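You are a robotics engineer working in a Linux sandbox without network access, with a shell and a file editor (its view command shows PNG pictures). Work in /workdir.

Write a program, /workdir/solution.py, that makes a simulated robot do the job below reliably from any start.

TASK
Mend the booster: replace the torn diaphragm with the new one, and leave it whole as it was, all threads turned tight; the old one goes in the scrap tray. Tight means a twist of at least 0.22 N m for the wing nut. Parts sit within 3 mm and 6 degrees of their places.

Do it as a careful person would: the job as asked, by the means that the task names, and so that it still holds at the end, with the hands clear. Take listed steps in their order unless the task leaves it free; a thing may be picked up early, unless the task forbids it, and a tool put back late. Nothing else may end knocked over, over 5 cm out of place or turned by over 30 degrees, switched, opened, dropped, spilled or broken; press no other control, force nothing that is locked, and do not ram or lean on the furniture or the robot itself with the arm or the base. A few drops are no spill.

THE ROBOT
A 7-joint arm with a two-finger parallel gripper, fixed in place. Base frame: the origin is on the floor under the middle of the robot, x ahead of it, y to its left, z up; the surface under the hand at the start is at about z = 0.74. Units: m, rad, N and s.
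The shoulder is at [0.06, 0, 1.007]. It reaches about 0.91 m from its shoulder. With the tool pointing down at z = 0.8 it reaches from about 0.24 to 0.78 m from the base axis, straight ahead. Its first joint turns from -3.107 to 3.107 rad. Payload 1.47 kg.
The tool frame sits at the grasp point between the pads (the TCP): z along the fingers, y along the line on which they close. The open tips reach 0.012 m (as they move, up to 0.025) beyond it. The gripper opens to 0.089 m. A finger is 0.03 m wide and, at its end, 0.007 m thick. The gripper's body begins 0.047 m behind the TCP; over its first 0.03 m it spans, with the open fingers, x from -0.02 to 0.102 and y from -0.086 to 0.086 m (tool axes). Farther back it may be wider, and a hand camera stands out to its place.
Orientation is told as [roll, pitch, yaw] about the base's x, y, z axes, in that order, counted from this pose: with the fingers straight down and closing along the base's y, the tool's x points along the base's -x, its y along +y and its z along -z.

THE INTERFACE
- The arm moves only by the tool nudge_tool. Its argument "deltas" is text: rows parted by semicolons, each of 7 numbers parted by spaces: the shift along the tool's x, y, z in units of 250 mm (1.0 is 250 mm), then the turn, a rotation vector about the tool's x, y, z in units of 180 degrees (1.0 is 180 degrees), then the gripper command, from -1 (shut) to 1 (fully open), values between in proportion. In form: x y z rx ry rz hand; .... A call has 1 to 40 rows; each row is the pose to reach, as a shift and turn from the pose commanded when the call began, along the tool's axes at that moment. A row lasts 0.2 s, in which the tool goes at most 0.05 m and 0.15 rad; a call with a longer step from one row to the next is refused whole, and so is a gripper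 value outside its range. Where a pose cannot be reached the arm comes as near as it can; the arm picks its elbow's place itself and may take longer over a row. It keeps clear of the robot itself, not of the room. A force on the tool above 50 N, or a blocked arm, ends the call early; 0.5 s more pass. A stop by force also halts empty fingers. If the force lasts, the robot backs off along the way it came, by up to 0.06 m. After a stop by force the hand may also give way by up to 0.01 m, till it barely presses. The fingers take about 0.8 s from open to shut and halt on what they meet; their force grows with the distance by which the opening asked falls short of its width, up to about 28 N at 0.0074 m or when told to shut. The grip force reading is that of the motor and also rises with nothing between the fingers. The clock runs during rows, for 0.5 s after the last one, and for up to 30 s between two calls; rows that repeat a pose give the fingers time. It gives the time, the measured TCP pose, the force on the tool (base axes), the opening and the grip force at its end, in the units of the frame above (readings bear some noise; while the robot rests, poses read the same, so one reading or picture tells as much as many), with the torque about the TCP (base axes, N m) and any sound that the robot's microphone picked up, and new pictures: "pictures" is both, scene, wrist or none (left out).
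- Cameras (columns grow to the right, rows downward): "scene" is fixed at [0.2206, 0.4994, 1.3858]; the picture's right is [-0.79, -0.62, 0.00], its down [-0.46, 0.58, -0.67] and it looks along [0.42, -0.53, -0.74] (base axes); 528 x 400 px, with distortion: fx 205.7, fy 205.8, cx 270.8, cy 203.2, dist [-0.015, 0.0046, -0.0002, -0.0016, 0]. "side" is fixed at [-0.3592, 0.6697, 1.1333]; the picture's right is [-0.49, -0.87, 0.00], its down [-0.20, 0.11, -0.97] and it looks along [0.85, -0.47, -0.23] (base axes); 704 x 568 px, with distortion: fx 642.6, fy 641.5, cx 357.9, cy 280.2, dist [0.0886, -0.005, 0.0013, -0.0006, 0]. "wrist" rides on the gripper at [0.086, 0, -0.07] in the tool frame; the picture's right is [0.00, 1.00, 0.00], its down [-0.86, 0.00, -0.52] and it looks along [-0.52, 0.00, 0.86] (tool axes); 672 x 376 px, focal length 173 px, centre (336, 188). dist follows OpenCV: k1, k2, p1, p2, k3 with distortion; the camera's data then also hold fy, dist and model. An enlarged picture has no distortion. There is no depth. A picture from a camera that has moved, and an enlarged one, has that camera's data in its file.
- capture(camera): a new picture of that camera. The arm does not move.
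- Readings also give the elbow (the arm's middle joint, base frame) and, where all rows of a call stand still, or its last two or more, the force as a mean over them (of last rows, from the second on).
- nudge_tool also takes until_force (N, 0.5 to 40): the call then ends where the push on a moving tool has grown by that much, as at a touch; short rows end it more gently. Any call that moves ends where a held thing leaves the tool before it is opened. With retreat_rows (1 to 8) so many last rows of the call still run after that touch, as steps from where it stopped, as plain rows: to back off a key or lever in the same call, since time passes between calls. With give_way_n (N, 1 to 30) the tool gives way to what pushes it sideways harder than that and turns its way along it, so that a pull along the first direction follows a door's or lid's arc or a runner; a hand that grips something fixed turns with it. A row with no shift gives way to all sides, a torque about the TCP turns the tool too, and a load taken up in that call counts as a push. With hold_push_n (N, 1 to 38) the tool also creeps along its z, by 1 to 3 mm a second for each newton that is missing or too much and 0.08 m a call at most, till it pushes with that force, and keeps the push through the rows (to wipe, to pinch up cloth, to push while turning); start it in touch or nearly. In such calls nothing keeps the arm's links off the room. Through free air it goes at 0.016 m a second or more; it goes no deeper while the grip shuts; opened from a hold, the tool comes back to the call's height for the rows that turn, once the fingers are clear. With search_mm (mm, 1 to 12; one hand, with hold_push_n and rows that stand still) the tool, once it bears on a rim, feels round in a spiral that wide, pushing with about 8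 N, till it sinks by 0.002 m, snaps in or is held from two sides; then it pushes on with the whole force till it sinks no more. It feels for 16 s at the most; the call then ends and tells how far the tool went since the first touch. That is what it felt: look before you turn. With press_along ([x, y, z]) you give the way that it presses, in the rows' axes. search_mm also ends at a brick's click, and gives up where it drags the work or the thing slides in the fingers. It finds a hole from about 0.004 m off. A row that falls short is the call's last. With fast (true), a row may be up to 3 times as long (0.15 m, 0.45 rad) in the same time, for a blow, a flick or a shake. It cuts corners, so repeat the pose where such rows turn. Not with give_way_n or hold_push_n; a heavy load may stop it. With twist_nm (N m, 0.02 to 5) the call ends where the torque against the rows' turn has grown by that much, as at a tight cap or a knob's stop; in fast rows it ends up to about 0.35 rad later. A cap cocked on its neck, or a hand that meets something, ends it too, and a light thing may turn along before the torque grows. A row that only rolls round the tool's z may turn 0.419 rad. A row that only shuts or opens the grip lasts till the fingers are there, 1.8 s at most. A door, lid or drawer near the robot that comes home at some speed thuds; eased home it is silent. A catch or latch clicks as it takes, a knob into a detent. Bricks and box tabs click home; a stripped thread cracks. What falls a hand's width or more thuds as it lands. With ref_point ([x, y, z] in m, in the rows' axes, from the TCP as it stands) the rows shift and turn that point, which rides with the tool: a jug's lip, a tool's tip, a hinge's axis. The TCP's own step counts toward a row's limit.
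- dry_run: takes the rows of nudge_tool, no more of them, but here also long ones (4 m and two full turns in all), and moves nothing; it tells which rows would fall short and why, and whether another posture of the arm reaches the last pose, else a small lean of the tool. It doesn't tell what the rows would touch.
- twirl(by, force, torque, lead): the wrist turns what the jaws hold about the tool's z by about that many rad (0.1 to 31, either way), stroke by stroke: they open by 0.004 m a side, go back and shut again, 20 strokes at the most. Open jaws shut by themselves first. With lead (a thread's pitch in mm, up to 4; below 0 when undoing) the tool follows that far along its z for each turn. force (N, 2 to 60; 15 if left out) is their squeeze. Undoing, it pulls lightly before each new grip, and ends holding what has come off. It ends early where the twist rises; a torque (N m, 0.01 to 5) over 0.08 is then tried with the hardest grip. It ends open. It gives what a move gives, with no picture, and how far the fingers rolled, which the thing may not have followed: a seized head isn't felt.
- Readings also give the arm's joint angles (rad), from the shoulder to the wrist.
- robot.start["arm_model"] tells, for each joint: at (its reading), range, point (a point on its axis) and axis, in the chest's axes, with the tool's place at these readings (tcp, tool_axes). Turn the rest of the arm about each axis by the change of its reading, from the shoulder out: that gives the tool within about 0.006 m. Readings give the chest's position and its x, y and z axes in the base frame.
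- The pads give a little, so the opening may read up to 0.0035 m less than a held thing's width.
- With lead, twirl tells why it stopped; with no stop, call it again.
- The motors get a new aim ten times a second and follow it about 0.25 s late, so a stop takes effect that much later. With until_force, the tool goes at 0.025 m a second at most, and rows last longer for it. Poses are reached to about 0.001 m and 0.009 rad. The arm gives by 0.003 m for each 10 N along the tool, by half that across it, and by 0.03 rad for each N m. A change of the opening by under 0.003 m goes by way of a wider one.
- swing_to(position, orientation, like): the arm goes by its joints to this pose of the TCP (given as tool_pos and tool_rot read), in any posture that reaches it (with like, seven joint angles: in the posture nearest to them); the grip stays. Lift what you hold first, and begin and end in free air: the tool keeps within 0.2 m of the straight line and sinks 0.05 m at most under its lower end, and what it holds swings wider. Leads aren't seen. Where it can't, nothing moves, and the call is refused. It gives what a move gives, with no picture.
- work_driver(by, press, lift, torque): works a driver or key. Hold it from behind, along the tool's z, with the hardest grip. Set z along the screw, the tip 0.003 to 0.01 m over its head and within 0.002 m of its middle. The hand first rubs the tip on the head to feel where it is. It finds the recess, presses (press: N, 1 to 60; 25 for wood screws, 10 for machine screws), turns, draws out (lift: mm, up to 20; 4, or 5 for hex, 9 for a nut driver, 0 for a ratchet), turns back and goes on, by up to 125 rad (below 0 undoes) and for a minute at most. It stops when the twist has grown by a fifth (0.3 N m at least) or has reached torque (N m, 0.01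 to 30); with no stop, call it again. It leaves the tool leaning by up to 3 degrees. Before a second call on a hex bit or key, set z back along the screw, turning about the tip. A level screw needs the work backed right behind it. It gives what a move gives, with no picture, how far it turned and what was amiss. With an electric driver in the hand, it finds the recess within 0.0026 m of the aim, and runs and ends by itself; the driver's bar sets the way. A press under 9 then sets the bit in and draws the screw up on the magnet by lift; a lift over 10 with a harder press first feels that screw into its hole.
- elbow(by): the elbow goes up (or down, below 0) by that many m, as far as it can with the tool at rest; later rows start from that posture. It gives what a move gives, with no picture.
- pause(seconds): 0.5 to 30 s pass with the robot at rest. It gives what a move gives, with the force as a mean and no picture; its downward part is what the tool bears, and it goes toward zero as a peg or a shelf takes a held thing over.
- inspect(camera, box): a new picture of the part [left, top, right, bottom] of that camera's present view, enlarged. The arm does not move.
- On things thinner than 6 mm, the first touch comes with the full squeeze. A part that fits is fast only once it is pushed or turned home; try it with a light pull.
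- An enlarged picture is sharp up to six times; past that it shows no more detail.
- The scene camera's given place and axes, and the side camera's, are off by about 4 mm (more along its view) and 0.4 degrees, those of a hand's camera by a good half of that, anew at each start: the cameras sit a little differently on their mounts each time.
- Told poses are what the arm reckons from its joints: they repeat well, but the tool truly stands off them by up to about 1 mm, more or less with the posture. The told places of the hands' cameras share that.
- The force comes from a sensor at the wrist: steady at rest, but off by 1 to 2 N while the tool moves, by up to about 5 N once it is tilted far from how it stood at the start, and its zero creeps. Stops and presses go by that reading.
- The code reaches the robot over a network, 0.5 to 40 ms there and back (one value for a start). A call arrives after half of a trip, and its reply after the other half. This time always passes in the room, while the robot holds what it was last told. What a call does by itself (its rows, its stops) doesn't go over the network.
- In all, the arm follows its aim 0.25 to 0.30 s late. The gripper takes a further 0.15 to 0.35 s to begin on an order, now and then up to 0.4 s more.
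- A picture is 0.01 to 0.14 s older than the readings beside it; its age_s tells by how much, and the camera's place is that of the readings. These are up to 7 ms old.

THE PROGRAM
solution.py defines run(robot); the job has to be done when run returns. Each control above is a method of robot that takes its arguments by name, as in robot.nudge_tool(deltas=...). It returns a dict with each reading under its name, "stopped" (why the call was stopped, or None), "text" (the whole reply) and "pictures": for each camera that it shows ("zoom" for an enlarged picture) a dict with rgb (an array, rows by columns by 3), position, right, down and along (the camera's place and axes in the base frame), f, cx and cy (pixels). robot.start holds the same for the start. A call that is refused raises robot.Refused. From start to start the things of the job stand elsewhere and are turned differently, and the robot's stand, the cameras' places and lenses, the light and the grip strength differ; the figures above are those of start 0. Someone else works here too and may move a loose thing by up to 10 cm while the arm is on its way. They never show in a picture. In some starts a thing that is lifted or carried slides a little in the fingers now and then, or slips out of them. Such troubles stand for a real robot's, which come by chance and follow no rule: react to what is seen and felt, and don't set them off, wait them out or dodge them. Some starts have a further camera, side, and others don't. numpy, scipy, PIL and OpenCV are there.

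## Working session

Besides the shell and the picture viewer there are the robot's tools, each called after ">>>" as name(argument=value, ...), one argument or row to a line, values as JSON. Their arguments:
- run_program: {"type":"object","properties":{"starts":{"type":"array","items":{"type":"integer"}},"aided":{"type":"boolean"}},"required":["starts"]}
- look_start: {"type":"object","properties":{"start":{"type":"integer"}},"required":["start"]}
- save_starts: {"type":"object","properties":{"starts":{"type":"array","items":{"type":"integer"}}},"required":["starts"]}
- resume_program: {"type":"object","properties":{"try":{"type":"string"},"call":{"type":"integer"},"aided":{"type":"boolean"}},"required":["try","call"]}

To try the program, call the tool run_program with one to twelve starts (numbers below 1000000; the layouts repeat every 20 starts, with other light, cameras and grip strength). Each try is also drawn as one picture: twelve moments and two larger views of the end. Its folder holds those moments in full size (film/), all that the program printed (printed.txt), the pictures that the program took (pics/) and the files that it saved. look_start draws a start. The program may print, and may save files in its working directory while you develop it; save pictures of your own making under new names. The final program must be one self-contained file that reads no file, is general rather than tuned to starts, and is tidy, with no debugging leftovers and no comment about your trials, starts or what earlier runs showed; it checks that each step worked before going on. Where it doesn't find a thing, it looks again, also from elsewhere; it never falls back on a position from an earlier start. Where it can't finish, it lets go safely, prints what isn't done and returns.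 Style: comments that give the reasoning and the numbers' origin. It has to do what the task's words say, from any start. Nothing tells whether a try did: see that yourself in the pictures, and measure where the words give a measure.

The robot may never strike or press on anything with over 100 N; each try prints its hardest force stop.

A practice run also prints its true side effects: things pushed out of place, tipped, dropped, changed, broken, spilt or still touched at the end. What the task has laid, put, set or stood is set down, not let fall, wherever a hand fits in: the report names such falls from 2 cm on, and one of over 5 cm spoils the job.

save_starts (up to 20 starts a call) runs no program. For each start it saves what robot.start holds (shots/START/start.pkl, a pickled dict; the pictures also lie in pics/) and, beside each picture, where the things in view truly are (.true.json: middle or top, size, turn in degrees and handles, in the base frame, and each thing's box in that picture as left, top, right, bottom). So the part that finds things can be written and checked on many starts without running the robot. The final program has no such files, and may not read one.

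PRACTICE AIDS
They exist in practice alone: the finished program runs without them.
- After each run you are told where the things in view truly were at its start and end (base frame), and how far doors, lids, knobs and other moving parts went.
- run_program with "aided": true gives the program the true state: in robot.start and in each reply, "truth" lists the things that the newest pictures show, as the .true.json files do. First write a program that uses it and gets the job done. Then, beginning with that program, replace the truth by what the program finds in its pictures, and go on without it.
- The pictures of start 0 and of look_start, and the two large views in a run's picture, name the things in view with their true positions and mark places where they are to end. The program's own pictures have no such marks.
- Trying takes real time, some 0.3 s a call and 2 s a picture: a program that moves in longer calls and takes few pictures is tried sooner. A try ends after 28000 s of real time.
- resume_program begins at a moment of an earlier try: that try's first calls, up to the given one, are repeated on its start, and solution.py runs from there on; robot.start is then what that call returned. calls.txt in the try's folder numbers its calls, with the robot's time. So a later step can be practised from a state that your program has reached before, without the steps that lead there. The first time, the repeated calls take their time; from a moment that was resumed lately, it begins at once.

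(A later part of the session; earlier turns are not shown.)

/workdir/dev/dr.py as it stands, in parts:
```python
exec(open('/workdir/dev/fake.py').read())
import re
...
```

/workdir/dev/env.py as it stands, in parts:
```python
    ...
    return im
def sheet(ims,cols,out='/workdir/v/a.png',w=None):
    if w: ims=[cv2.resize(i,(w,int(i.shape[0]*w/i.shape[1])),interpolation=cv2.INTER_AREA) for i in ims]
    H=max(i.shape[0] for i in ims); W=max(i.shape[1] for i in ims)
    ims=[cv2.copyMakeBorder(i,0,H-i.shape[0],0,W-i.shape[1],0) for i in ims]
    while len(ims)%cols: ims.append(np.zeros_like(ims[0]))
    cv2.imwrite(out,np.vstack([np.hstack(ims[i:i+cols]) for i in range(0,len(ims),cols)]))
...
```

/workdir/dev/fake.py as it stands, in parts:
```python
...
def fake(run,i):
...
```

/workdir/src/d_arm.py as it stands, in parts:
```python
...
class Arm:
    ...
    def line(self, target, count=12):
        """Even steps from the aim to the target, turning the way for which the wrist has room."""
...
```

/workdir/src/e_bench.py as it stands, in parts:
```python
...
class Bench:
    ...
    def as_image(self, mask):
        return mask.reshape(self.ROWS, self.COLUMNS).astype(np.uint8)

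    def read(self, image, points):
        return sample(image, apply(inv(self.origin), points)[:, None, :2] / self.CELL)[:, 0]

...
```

```bash
cd /workdir && cat dev/slips.py /tmp/plan.py dev/debug.py dev/sl.py dev/ed.py dev/fake.py dev/build.sh; ls dev runs
```

```text
# practice: open the fingers at a random moment of a carry, within the real job
_H = dict(t0=None, done=set(), rng=None, name=None)
_send = Arm.send
def _send2(a, rows, **o):
    j = _S['job']
    if _H['t0'] is not None and a.load and j.held and not o:
        k = int(max(_H['t0'] - _S['t'], 0) / 0.2)
        if k < len(rows) - 1 and a.pose[2, 3] > 0:
            _H['t0'] = None; w = a.load + 0.014; a.load = None
            rows = rows[:k] + [(T, w) for T, _ in (rows[k:] + rows[-1:] * 3)[:3]]
            _send(a, rows); _p('#### DROP', j.held.name, 'from', _rel(a.pose))
            raise Trouble('practice drop')
    return _send(a, rows, **o)
Arm.send = _send2
_lift = Job.lift
def _lift2(j, thing):
    if _H['rng'] is None: _H['rng'] = np.random.default_rng(int(abs(_S['start']['tool_pos'][1]) * 1e6) + SEED)
    _H['t0'] = None
    if _H['name'] not in _H['done'] and not j.setbacks:
        _H['done'].add(_H['name'])
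        if _H['rng'].uniform() < CHANCE.get(thing.name.split()[-1], 0.5): _H['t0'] = _S['t'] + _H['rng'].uniform(2.0, 6.0)
    _lift(j, thing)
Job.lift = _lift2
_steps5 = Job.steps
def _st5(self):
    def named(n, f):
        def g():
            _H['name'] = n
            if _S.get('lost', 0) >= 2 or self.setbacks > 4: self.setbacks = 9; raise Trouble('given up')
            try: f()
            except Trouble as e:
                _S['lost'] = _S.get('lost', 0) + ('nowhere' in str(e)); raise
            _S['lost'] = 0; _H['t0'] = None
            if self.setbacks: _p('#### OK')
        return g
    return [(n, named(n, f)) for n, f in _steps5(self)][:LAST - _S.get('first', 0)]
Job.steps = _st5

SEED = 1
CHANCE = dict(nut=0.3, bar=0.7)
LAST = 12


# ======== development logging ========
import pickle, time, sys
np.set_printoptions(suppress=True, precision=2, linewidth=200)
_S = {'t': 0, 'n': 0, 'calls': 0, 'job': None, 'truth': None, 'depth': 0}
_print = print
_F = open('log.txt', 'w')
def _p(*a): _print('%6.1f c%-3d' % (_S['t'], _S['calls']) + '  ' * _S['depth'], *a, file=_F, flush=True)
def print(*a): _print(*a); _p('>>', *a)
def _rel(T):
    j = _S['job']
    if j is not None and j.body.pose is not None: T = inv(j.body.pose) @ T
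    return '(%.1f %.1f %.1f y%.1f t%.1f)' % (*T[:3, 3] * 1e3, yaw_of(level(T)) / DEG, tilt_of(T) / DEG)
_names = {id(v): k for k, v in list(globals().items()) if isinstance(v, Shape)}
_seen_from = Shape.seen_from
def _sf(self, T):
    m = _seen_from(self, T); m.base = (self, T); return m
Shape.seen_from = _sf
def _base(shape, T):
    if hasattr(shape, 'base'): return _names[id(shape.base[0])], T @ shape.base[1]
    return _names[id(shape)], T
_vinit = View.__init__
def _vi(self, picture, hand, opening, mount, white):
    _vinit(self, picture, hand, opening, mount, white); _S['n'] += 1; self.n = _S['n']
    cv2.imwrite('view%03d.jpg' % self.n, picture['rgb'][:, :, ::-1], [cv2.IMWRITE_JPEG_QUALITY, 97])
    _log.append(('view', self.n, dict(f=picture['f'], cx=picture['cx'], cy=picture['cy']), hand, opening, mount, white, _S['truth']))
View.__init__ = _vi
_log = []
_locate = View.locate
def _lo(self, shape, T, slack, blockers=(), **k):
    R, q = _locate(self, shape, T, slack, blockers, **k); name, U = _base(shape, R)
    _log.append(('locate', self.n, name, _base(shape, T)[1], U, q, slack, [(_names[id(s)], B) for s, B in blockers], self.camera))
    if self.f > 200 or q > 0.5: _p('  locate v%d %s %s q%.2f moved %s' % (self.n, name, _rel(U), q, unstep(inv(T) @ R) * ([1e3] * 3 + [1 / DEG] * 3)))
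    return R, q
View.locate = _lo
def _wrap(cls, name, after=None):
    f = getattr(cls, name)
    def g(self, *a, **k):
        tag = ' '.join(x.name if isinstance(x, Thing) else _rel(x) if getattr(x, 'shape', 0) == (4, 4) else '%.4f' % x if isinstance(x, float) else '' for x in a)
        if after is None: _p(name, tag)
        _S['depth'] += 1
        try: r = f(self, *a, **k)
        finally: _S['depth'] -= 1
        if after: _p(name, tag, '->', r if isinstance(r, (bool, np.bool_, float)) else '', after(self, r))
        return r
    setattr(cls, name, g)
def _side(a): return apply(inv(pose(*a.shoulder, a.bearing(a.pose))), a.elbow)[1]
def _st(a, r): return '%s F%s Tz%.2f w%.1f j7 %.2f el %.2f' % (_rel(a.pose), a.force.round(1), a.twist, a.opening * 1e3, a.wrist, _side(a))
_re = Arm.raise_elbow
def _re2(a):
    s, T = _side(a), a.pose; _re(a)
    if abs(s) > 0.09: _p('elbow %.2f -> %.2f' % (s, _side(a)), 'tool moved', unstep(inv(T) @ a.pose) * 1e3)
Arm.raise_elbow = _re2
for _n in 'take_off pick_up park scrap put_on screw_on tighten unscrew find pick_up_fallen turn_over drag_out let_go insert stand_clear survey set_down'.split(): _wrap(Job, _n)
for _n in 'touch_down glide feel_in settle slide'.split(): _wrap(Arm, _n, _st)
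for _n in 'shut_on holds_to_thread turn_nut'.split(): _wrap(Job, _n, lambda j, r: _st(j.arm, r))
def _trel(j, thing):
    nm = {'new diaphragm': 'diaphragm'}.get(thing.name, 'wing nut' if 'nut' in thing.name else thing.name)
    return ' truth ' + ' '.join('%s t%s' % ((apply(inv(j.body.pose), t['centre']) * 1e3).round(), t.get('tilt')) for t in _S['truth'] or [] if t['name'] == nm and 'centre' in t)
_rec = Job.recognise
def _rec2(j, thing, *a): _S['thing'] = thing; return _rec(j, thing, *a)
Job.recognise = _rec2
_wrap(Job, 'recognise', lambda j, r: _rel(r[0]) + ' mid%s q%.2f' % ((apply(inv(j.body.pose) @ r[0], [0, 0, _S['thing'].shape.corners[:, 2].max() / 2]) * 1e3).round(), r[1]) + _trel(j, _S['thing']))
_pa = Bench.patches
def _pa2(b, view, blockers):
    r = _pa(b, view, blockers); _p('patches v%d' % view.n, [(len(c), (apply(inv(_S['job'].body.pose), c.mean(0))[:2] * 1e3).round().tolist()) for c in r]); return r
Bench.patches = _pa2
_wrap(Job, 'mean_twist', lambda j, r: '')
_wrap(Job, 'check_hold', lambda j, r: str(unstep(j.in_hand) * ([1e3] * 3 + [1 / DEG] * 3)) + _tr(j.held))
_wrap(Job, 'calibrate', lambda j, r: 'pump %s mount %s' % (unstep(j.body.pose) * ([1e3] * 3 + [1 / DEG] * 3), unstep(inv(_S['mount0']) @ j.mount) * 1e3))
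_wrap(Job, 'best_grasp', lambda j, r: r and str(unstep(r[0]) * ([1e3] * 3 + [1 / DEG] * 3)) + ' w%.0f %s' % (r[1] * 1e3, r[2]))
def _tr(thing):
    if not _S['truth']: return ''
    nm = {'new diaphragm': 'diaphragm'}.get(thing.name, 'wing nut' if 'nut' in thing.name else thing.name)
    return ' truth ' + ' '.join('%s y%s t%s' % (t.get('centre'), t['yaw'], t.get('tilt')) for t in _S['truth'] if t['name'] == nm)
class _Robot:
    def __init__(s, r): s.r = r; s.start = _S['start']; s.Refused = r.Refused
    def __getattr__(s, name):
        def call(**k):
            _S['calls'] += 1; rep = getattr(s.r, name)(**k); _S['t'] = rep.get('time', _S['t'])
            if rep.get('truth'): _S['truth'] = rep['truth']
            extra = [l for l in rep['text'].split('\n') if l.split(':')[0] not in ('time', 'tool_pos', 'tool_rot', 'force', 'mean force', 'wrist_torque', 'opening', 'finger_force', 'joint angles', 'elbow', 'chest position', 'chest axes', "joints allow a turn about the tool's z of")]
            extra = [l for l in extra if "row's line" not in l and 'stops so far' not in l and name == 'nudge_tool']
            if extra: _p('  !!', extra)
            return rep
        return call
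_jinit = Scene.__init__
def _ji(self, robot):
    _jinit(self, robot); _S['job'] = self; _S['mount0'] = self.mount
Scene.__init__ = _ji
def _state(j):
    return dict(calls=_S['calls'], n=_S['n'], start={k: v for k, v in _S['start'].items() if k not in ('pictures', 'truth')},
        picture={k: v for k, v in j.picture.items() if k != 'rgb'},
        job={k: getattr(j, k) for k in ('mount', 'white')}, wood=j.bench and j.bench.wood, arm={k: v for k, v in j.arm.__dict__.items() if k != 'robot'},
        things=[{k: v for k, v in t.__dict__.items() if k not in ('shape', 'look', 'lies', 'handles')} for t in j.things],
        bench=None if j.bench is None else {k: getattr(j.bench, k).astype('f2' if k in ('looks', 'oddness') else bool) for k in ('bare', 'taken', 'top', 'looks', 'oddness')})
_steps = Job.steps
def _st2(self):
    def wrapped(i, f):
        def g():
            if i not in _S.setdefault('dumped', set()) and not self.held:
                _S['dumped'].add(i); pickle.dump(_state(self), open('state%02d.pkl' % i, 'wb')); _p('== step', i)
            return f()
        return g
    return [(n, wrapped(i, f)) for i, (n, f) in enumerate(_steps(self))][_S.get('first', 0):]
Job.steps = _st2
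_run = run
def run(robot):
    t0 = time.process_time(); _S.setdefault('start', robot.start)
    try: _run(_Robot(robot))
    finally:
        j = _S['job']; pickle.dump(_log, open('log.pkl', 'wb')); print('cpu %.0f' % (time.process_time() - t0))
        if j.bench: cv2.imwrite('bench.png', j.bench.as_image(j.bench.bare)[::-1] * 255 + j.bench.as_image(j.bench.taken)[::-1] * 100)
# sl.py RUN : outcome of each practice drop
import re,sys,glob
for d in sorted(glob.glob('/workdir/runs/%s*'%sys.argv[1])):
    txt=open(d+'/log.txt').read(); r=d.split('_')[-1]
    for part in txt.split('#### DROP ')[1:]:
        head=part.split('\n')[0]; part=part.split('== step')[0]
        tr=[]
        for t in re.findall(r'recognise.* truth (.+)',part):
            t=re.sub(r'\s+',' ',t).replace('.','').replace('[ ','[')
            if t not in tr: tr.append(t)
        acts=re.findall(r'c\d+ +(pick_up_fallen|turn_over|drag_out|park)',part); v=re.findall(r'locate v(\d+)',part)
        why=[x.split(': ',1)[1] for x in re.findall(r'Could not.*',part)][1:]
        print(r,re.sub(r' y.*','',head),'v%s-%s'%(v[0],v[-1]) if v else '','|',' > '.join(tr[:3]),'|',''.join({'pick_up_fallen':'f','turn_over':'T','drag_out':'D','park':'p'}[a] for a in acts),'OK' if '#### OK' in part else 'FAIL',why or '')
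import re
def sub(f,a,b):
    s=open(f).read(); assert s.count(a)==1,(f,a,s.count(a)); open(f,'w').write(s.replace(a,b))
def between(f,a,b,new):
    s=open(f).read(); assert s.count(a)==1,(f,a,s.count(a)); i=s.index(a); j=s.index(b,i+len(a)); open(f,'w').write(s[:i]+new+s[j:])
A,B,C,D,E,F=['/workdir/src/'+n for n in ('a_geometry.py','b_models.py','c_vision.py','d_arm.py','e_bench.py','f_job.py')]
exec(open('/workdir/dev/lg.py').read())
def fake(run,i):
    d=sorted(glob.glob('/workdir/runs/%s*'%run),key=len)[0]; R=pickle.load(open(d+'/state%02d.pkl'%i,'rb'))
    class Rb: start=dict(R['start'],pictures={'wrist':dict(R['picture'],rgb=np.full((376,672,3),100,'u1'))})
    j=Job(Rb); j.__dict__.update(R['job']); j.arm.__dict__.update(R['arm'])
    for t,dd in zip(j.things,R['things']): t.__dict__.update({k:v for k,v in dd.items() if k in('pose','seat')})
    j.bench=Bench(j.body.pose,j.arm.shoulder); j.bench.__dict__.update({k:v.astype(getattr(j.bench,k).dtype) for k,v in R['bench'].items()})
    j.bench.top=cv2.morphologyEx(np.pad(j.bench.as_image(j.bench.bare),14), cv2.MORPH_CLOSE, np.ones((27, 27)))[14:-14,14:-14].ravel() > 0
    j.bench.wood=R.get('wood')
    if j.bench.wood is None:
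        g=Log(run); k=[k for k,e in g.v.items() if e[2]['f']<180 and 1<k<12][-1]; v=g.view(k); b=j.bench; seen=v.free_sight(b.cells,j.blockers())&b.near
        b.wood=np.median(np.diff(np.log(sample(v.smooth,v.project(b.cells[seen])[:,None])[:,0]+5),axis=1),axis=0).sum()
    return j
def rel(j,T):
    T=inv(j.body.pose)@T; return '(%.0f %.0f %.1f y%.0f t%.0f)'%(*T[:3,3]*1e3,yaw_of(level(T))/DEG,tilt_of(T)/DEG)
#!/bin/bash
# build.sh [final]
cd /workdir
python3 - "$@" <<'PY'
import glob,sys
s='\n\n\n'.join(open(f).read().strip('\n') for f in sorted(glob.glob('src/*.py')))+'\n'
if 'final' not in sys.argv: s+=open('dev/debug.py').read()
for a in sys.argv[1:]:
    if a.endswith('.py'): s+=open(a).read()
open('solution.py','w').write(s); compile(s,'solution.py','exec'); print(len(s.split('\n')),'lines')
PY
dev:
M0.npy
M1.npy
b1.py
b2.py
build.sh
debug.py
dr.py
drop.py
drops.py
e1.py
e2.py
e3.py
e4.py
e5.py
e6.py
e7.py
e8.py
ed.py
env.py
fake.py
final_v4.py
lg.py
lib0.py
m1.py
m2.py
m3.py
m4.py
m5.py
m6.py
m7.py
m8.py
mid.py
mos.py
ortho_starts.py
ov.py
p1.py
par.py
resume.py
sl.py
slips.py
src_v1
src_v2
src_v3
src_v4
t1.py
t2.py
t3.py
tr.py
viz.py
x1.py

runs:
002_start0
003_start0
004_start0
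005_start0
006_start0
007_start0
008_start0
009_start0
010_start0
011_start0
012_start0
013_start1
013_start10
013_start13
013_start3
014_start11
014_start12
014_start13
014_start14
014_start15
014_start2
014_start4
014_start5
014_start6
014_start7
014_start8
014_start9
015_start13
015_start16
015_start17
015_start18
015_start19
015_start2
015_start20
015_start21
015_start22
015_start23
015_start5
015_start9
016_start21
017_start21
018_start24
018_start25
018_start26
018_start27
018_start28
018_start29
018_start30
018_start31
018_start32
018_start33
018_start34
018_start35
019_start25
020_start25
021_start27
022_start25
022_start27
022_start36
022_start37
022_start38
022_start39
022_start40
022_start41
022_start42
022_start43
022_start44
022_start45
023_start27
024_start46
024_start47
024_start48
024_start49
024_start50
024_start51
024_start52
024_start53
024_start54
024_start55
024_start56
024_start57
025_start5
026_start0
026_start1
026_start13
026_start16
026_start19
026_start2
026_start3
026_start4
026_start6
026_start7
027_start58
027_start59
027_start60
027_start61
027_start62
027_start63
027_start64
027_start65
027_start66
027_start67
027_start68
027_start69
028_start0
028_start1
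028_start2
028_start3
028_start4
028_start5
028_start6
028_start7
```

```bash
cd /workdir && python3 dev/sl.py 028; cat dev/lg.py dev/resume.py; ls runs/028_start0 | grep -v view | head -40
```

```text
start0 first wing nut from (-22.9 -12.1 209.9 v11-532 | [-15 -68 7] t117 [37 1 157] t0 > [-19 -67 7] t90 [37 1 157] t0 > [-18 -68 7] t90 [37 1 157] t0 | fDfDfDfDfDfDfDfDfDfDfDfDfDfDfDfDfDfDfDfDfDfDfDfD FAIL ['the hand gets no proper grip on the first wing nut', 'the hand gets no proper grip on the first wing nut', 'the hand gets no proper grip on the first wing nut', 'the hand gets no proper grip on the first wing nut', 'given up']
start1 first wing nut from (-59.8 -99.9 210.2 v11-22 | [-135 -72 8] t117 [34 1 158] t0 > [-27 -115 8] t117 [34 1 158] t0 | fTfTp OK ['the part slipped out of the fingers']
start1 clamp bar from (23.9 -81.2 209.7 v30-65 | [-17 -139 11] t90 > [55 -170 11] t90 | fTfTp OK 
start1 valve plate from (-92.1 8.0 208.0 v91-100 | [-1 1 98] t0 | fT OK 
start2 first wing nut from (-59.6 -100.0 210.1 v11-14 |  | p OK 
start2 second wing nut from (51.1 -62.8 210.3 v17-76 | [-61 -101 10] t0 [77 -137 10] t180 > [-61 -101 10] t0 [72 -107 10] t0 | fTp OK ['the second wing nut is no longer where it was']
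start2 clamp bar from (-39.7 0.1 210.5 v80-90 | [116 54 4] t0 | p OK 
start2 clamp bar from (-140.6 -0.2 187.0 v126-138 | [-174 -81 4] t0 |  OK ['the part slipped out of the fingers', 'the part slipped out of the fingers']
start3 second wing nut from (-94.4 0.5 210.1 v15-23 | [61 -100 11] t0 [-192 2 7] t117 | fTp OK 
start3 clamp bar from (-55.5 -45.6 208.9 v27-39 | [-86 -64 5] t180 | pp OK 
start3 pump head from (40.7 -30.2 232.0 v43-91 | [-0 -0 120] t0 |  FAIL ['the pump head is nowhere to be seen', 'the pump head is nowhere to be seen', 'given up']
start4 clamp bar from (-0.6 -0.3 210.3 v20-23 |  | p OK 
start4 pump head from (34.6 -35.2 231.6 v27-74 | [381 -225 -719] t134 |  FAIL ['the pump head is nowhere to be seen', 'the pump head is nowhere to be seen', 'given up']
start5 second wing nut from (-119.7 0.2 210.5 v15-71 | [61 -100 12] t0 [-186 -10 8] t117 > [61 -100 12] t0 [-111 -79 8] t90 > [61 -100 12] t0 [-129 -43 12] t0 | fTfp OK ['the part slipped out of the fingers']
start5 clamp bar from (-20.3 -7.4 210.7 v75-190 | [68 45 -729] t90 | fff FAIL ['the fingers missed the fallen clamp bar', 'the fingers missed the clamp bar', 'the fingers missed the fallen clamp bar', 'the fingers missed the fallen clamp bar', 'given up']
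start6 clamp bar from (-39.7 0.5 209.8 v20-29 | [-63 -175 5] t0 | p OK 
start6 torn diaphragm from (0.3 -0.0 214.8 v42-49 |  |  OK ['the part slipped out of the fingers']
start6 first wing nut from (-37.1 -0.4 192.8 v76-81 |  |  OK 
start7 first wing nut from (-60.4 -99.7 210.3 v12-21 | [-100 -189 7] t90 [36 1 157] t0 > [17 -119 11] t0 [36 1 157] t0 | fTp OK 
start7 second wing nut from (41.6 -21.2 210.3 v24-73 | [-60 -99 11] t0 [125 58 7] t117 > [-60 -99 11] t0 [48 -122 7] t90 > [-60 -99 11] t0 [90 -119 7] t90 | fTffTDfTfTDfTDfTDfDfDfDfDfD FAIL ['the part slipped out of the fingers', 'the part slipped out of the fingers', 'the part slipped out of the fingers', 'the hand gets no proper grip on the second wing nut', 'given up']
exec(open('/workdir/dev/env.py').read())
class Log:
    def __init__(s,run):
        s.dir=sorted(glob.glob('/workdir/runs/%s*'%run),key=len)[0]; s.L=pickle.load(open(s.dir+'/log.pkl','rb'))
        s.v={e[1]:e for e in s.L if e[0]=='view'}
    def view(s,n):
        e=s.v[n]; pic=dict(e[2],rgb=cv2.imread(s.dir+'/view%03d.jpg'%n)[:,:,::-1].copy())
        v=View(pic,e[3],e[4],e[5],e[6]); v.truth=e[7]; v.opening=e[4]
        for l in s.loc(n): v.camera=l[8]
        return v
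    def loc(s,n): return [e for e in s.L if e[0]=='locate' and e[1]==n]
    def blockers(s,e): return [(globals()[n],T) for n,T in e[7]]
U6=np.array([1e3]*3+[1/DEG]*3)
# resume.py RUN STEP [extra.py...] : build a solution.py that goes on from that step
import sys,pickle,base64,glob,subprocess
run=sorted(glob.glob('/workdir/runs/%s*'%sys.argv[1]),key=len)[0]; i=int(sys.argv[2])
raw=open('%s/state%02d.pkl'%(run,i),'rb').read(); st=pickle.loads(raw)
open('/tmp/resume_part.py','w').write('''
import base64
_R = pickle.loads(base64.b64decode(%r))
_S.update(first=%d, calls=_R['calls'], n=_R['n'], start=dict(_R['start'], pictures={'wrist': dict(_R['picture'], rgb=np.full((376, 672, 3), 100, 'u1'))}))
_ji2 = Job.__init__
def _ji3(self, robot):
    _ji2(self, robot); self.__dict__.update(_R['job']); self.arm.__dict__.update(_R['arm'])
    for t, d in zip(self.things, _R['things']):
        t.__dict__.update({k: v for k, v in d.items() if k in ('pose', 'seat')})
    if _R['bench']:
        self.bench = Bench(self.body.pose, self.arm.shoulder); self.bench.__dict__.update({k: v.astype(getattr(self.bench, k).dtype) for k, v in _R['bench'].items()})
        self.bench.wood = _R.get('wood', -0.22)
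        self.bench.top = cv2.morphologyEx(np.pad(self.bench.as_image(self.bench.bare), 14), cv2.MORPH_CLOSE, np.ones((27, 27)))[14:-14, 14:-14].ravel() > 0
Job.__init__ = _ji3
'''%(base64.b64encode(raw),i))
subprocess.run(['/workdir/dev/build.sh','/tmp/resume_part.py']+sys.argv[3:]); print('resume',run.split('/')[-1],'call',st['calls'])
bench.png
calls.txt
film
film.png
log.pkl
log.txt
pics
printed.txt
solution.py
state00.pkl
state01.pkl
```

```bash
cd /workdir && export OMP_NUM_THREADS=1 && cat dev/env.py && cat > /tmp/b.py <<'E'
exec(open('/workdir/dev/fake.py').read())
ims=[]
for r in range(8):
    d='/workdir/runs/028_start%d'%r
    st=sorted(glob.glob(d+'/state*.pkl'))
    i=int(st[min(3,len(st)-1)][-6:-4])
    j=fake('028_start%d'%r,i); b=j.bench
    im=np.zeros((b.ROWS,b.COLUMNS,3),'u1')
    im[b.as_image(b.top)>0]=(60,60,160); im[b.as_image(b.bare)>0]=(200,200,200); im[b.as_image(b.looks==0)>0]+=np.array([50,0,0],'u1')
    im=cv2.resize(im[::-1],None,fx=3,fy=3,interpolation=0)
    y=int((b.ROWS//2+0.2/b.CELL)*3); cv2.line(im,(0,y),(1000,y),(0,255,0),1)
    cv2.putText(im,str(r)+' ahead%d'%b.ahead,(5,15),0,.5,(0,255,255)); ims.append(im)
cv2.imwrite('/workdir/v/a.png',np.vstack([np.hstack(ims[:4]),np.hstack(ims[4:])]))
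E
python3 /tmp/b.py; grep -n "DROP clamp" -A60 runs/028_start5/log.txt | grep -v locate | head -60
```

```text
import sys,json,glob,os,pickle,time
for _f in sorted(glob.glob('/workdir/src/*.py')): exec(compile(open(_f).read(),_f,'exec'))
np.set_printoptions(suppress=True,precision=4,linewidth=200)
def load(f):
    p={k:(np.array(v) if isinstance(v,list) else v) for k,v in json.load(open(f[:-4]+'.json')).items()}; p['rgb']=cv2.imread(f)[:,:,::-1].copy(); return p
def draw(view,items,scale=1.0,gain=None,text=None):
    im=view.smooth[:,:,::-1]; gain=gain or min(3,200/np.percentile(im,95)); im=cv2.resize(np.clip(im*gain,0,255).astype('u1'),None,fx=scale,fy=scale,interpolation=cv2.INTER_CUBIC)
    for it in items:
        shape,T=it[:2]; sh=view.outline(shape,T,it[2] if len(it)>2 else ())
        for p in view.project(apply(T,shape.points[sh])):
            q=(p+0.5)*scale-0.5; cv2.circle(im,(int(q[0]*16),int(q[1]*16)),12,(0,255,0),-1,cv2.LINE_AA,4)
    if text: cv2.putText(im,text,(4,16),0,0.55,(0,255,255),1,cv2.LINE_AA)
    return im
def sheet(ims,cols,out='/workdir/v/a.png',w=None):
    if w: ims=[cv2.resize(i,(w,int(i.shape[0]*w/i.shape[1])),interpolation=cv2.INTER_AREA) for i in ims]
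    H=max(i.shape[0] for i in ims); W=max(i.shape[1] for i in ims)
    ims=[cv2.copyMakeBorder(i,0,H-i.shape[0],0,W-i.shape[1],0) for i in ims]
    while len(ims)%cols: ims.append(np.zeros_like(ims[0]))
    cv2.imwrite(out,np.vstack([np.hstack(ims[i:i+cols]) for i in range(0,len(ims),cols)]))
CAM0=FLIP@np.array([[0, -0.8561, -0.5168, 0.0857], [1, 0, 0, 0], [0, -0.5168, 0.8561, -0.0705], [0, 0, 0, 1]])
def campose(p):
    T=np.eye(4); T[:3,:3]=Rotation.from_matrix(np.c_[p['right'],p['down'],p['along']]).as_matrix(); T[:3,3]=p['position']; return T
def oldview(f,M=np.eye(4),opening=0.0888,off=(0.0002,0.001,0)):
    p=load(f); T=campose(p); T[:3,3]-=off
    return View(p,T@inv(CAM0),opening,CAM0@M,np.array([1.05,1,0.97]))
def shot(s):
    st=pickle.load(open('/workdir/shots/%d/start.pkl'%s,'rb')); th={}
    for f in glob.glob('/workdir/shots/%d/pics/*.true.json'%s):
        for t in json.load(open(f))['things']: th[t['name']]=t
    return st,th
def tpose(t,dz=0):
    c=t.get('centre') or t['top']; return pose(c[0],c[1],0.74,t['yaw']*DEG)
569: 868.1 c274     #### DROP clamp bar from (-20.3 -7.4 210.7 y-157.5 t0.1)
570- 868.1 c274 >> Could not take off the clamp bar: practice drop
571- 868.1 c274 let_go 
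572- 869.6 c275     !! ['heard: thud, thud']
573- 870.6 c276 take_off clamp bar
574- 870.6 c276   find clamp bar
578- 873.8 c279     recognise clamp bar (-20.1 -7.3 0.0 y45.1 t0.0)   ->  (-26.6 -11.0 0.0 y23.5 t0.0) mid[-27. -11.   5.] q0.00 truth [  68.   45. -729.] t90
583- 877.6 c281     recognise clamp bar (0.0 0.0 136.0 y-0.0 t0.0)   ->  (-1.3 -24.1 141.8 y-2.6 t38.7) mid[  1. -23. 146.] q0.00 truth [  68.   45. -729.] t90
586- 892.7 c283     recognise clamp bar (0.0 0.0 144.0 y-0.0 t0.0)   ->  (-5.0 -6.7 162.1 y-0.8 t15.3) mid[ -6.  -6. 167.] q0.00 truth [  68.   45. -729.] t90
589- 903.6 c285     recognise clamp bar (0.0 0.0 164.0 y-0.0 t0.0)   ->  (-16.0 -17.1 186.0 y-3.7 t27.4) mid[-14. -16. 190.] q0.00 truth [  68.   45. -729.] t90
590- 916.5 c287     patches v80 [(47, [98.0, -220.0]), (7, [-107.0, 318.0])]
594- 919.7 c289     recognise clamp bar (94.5 -223.5 0.0 y45.1 t0.0)   ->  (98.8 -216.7 -10.8 y-1.3 t23.0) mid[  97. -217.   -6.] q0.00 truth [  68.   45. -729.] t90
597- 932.4 c292     recognise clamp bar (-106.5 316.5 0.0 y45.1 t0.0)   ->  (-124.2 320.5 9.9 y180.0 t90.0) mid[-124.  325.   10.] q0.00 truth [  68.   45. -729.] t90
608- 937.0 c294     patches v83 []
619- 941.4 c296     patches v84 [(1, [63.0, -243.0]), (44, [99.0, -218.0]), (8, [148.0, -220.0]), (1, [-105.0, 309.0]), (1, [-111.0, 327.0])]
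624- 944.6 c298     recognise clamp bar (99.0 -216.0 0.0 y45.1 t0.0)   ->  (121.6 -213.6 -0.7 y2.4 t31.0) mid[ 120. -215.    4.] q0.00 truth [  68.   45. -729.] t90
```

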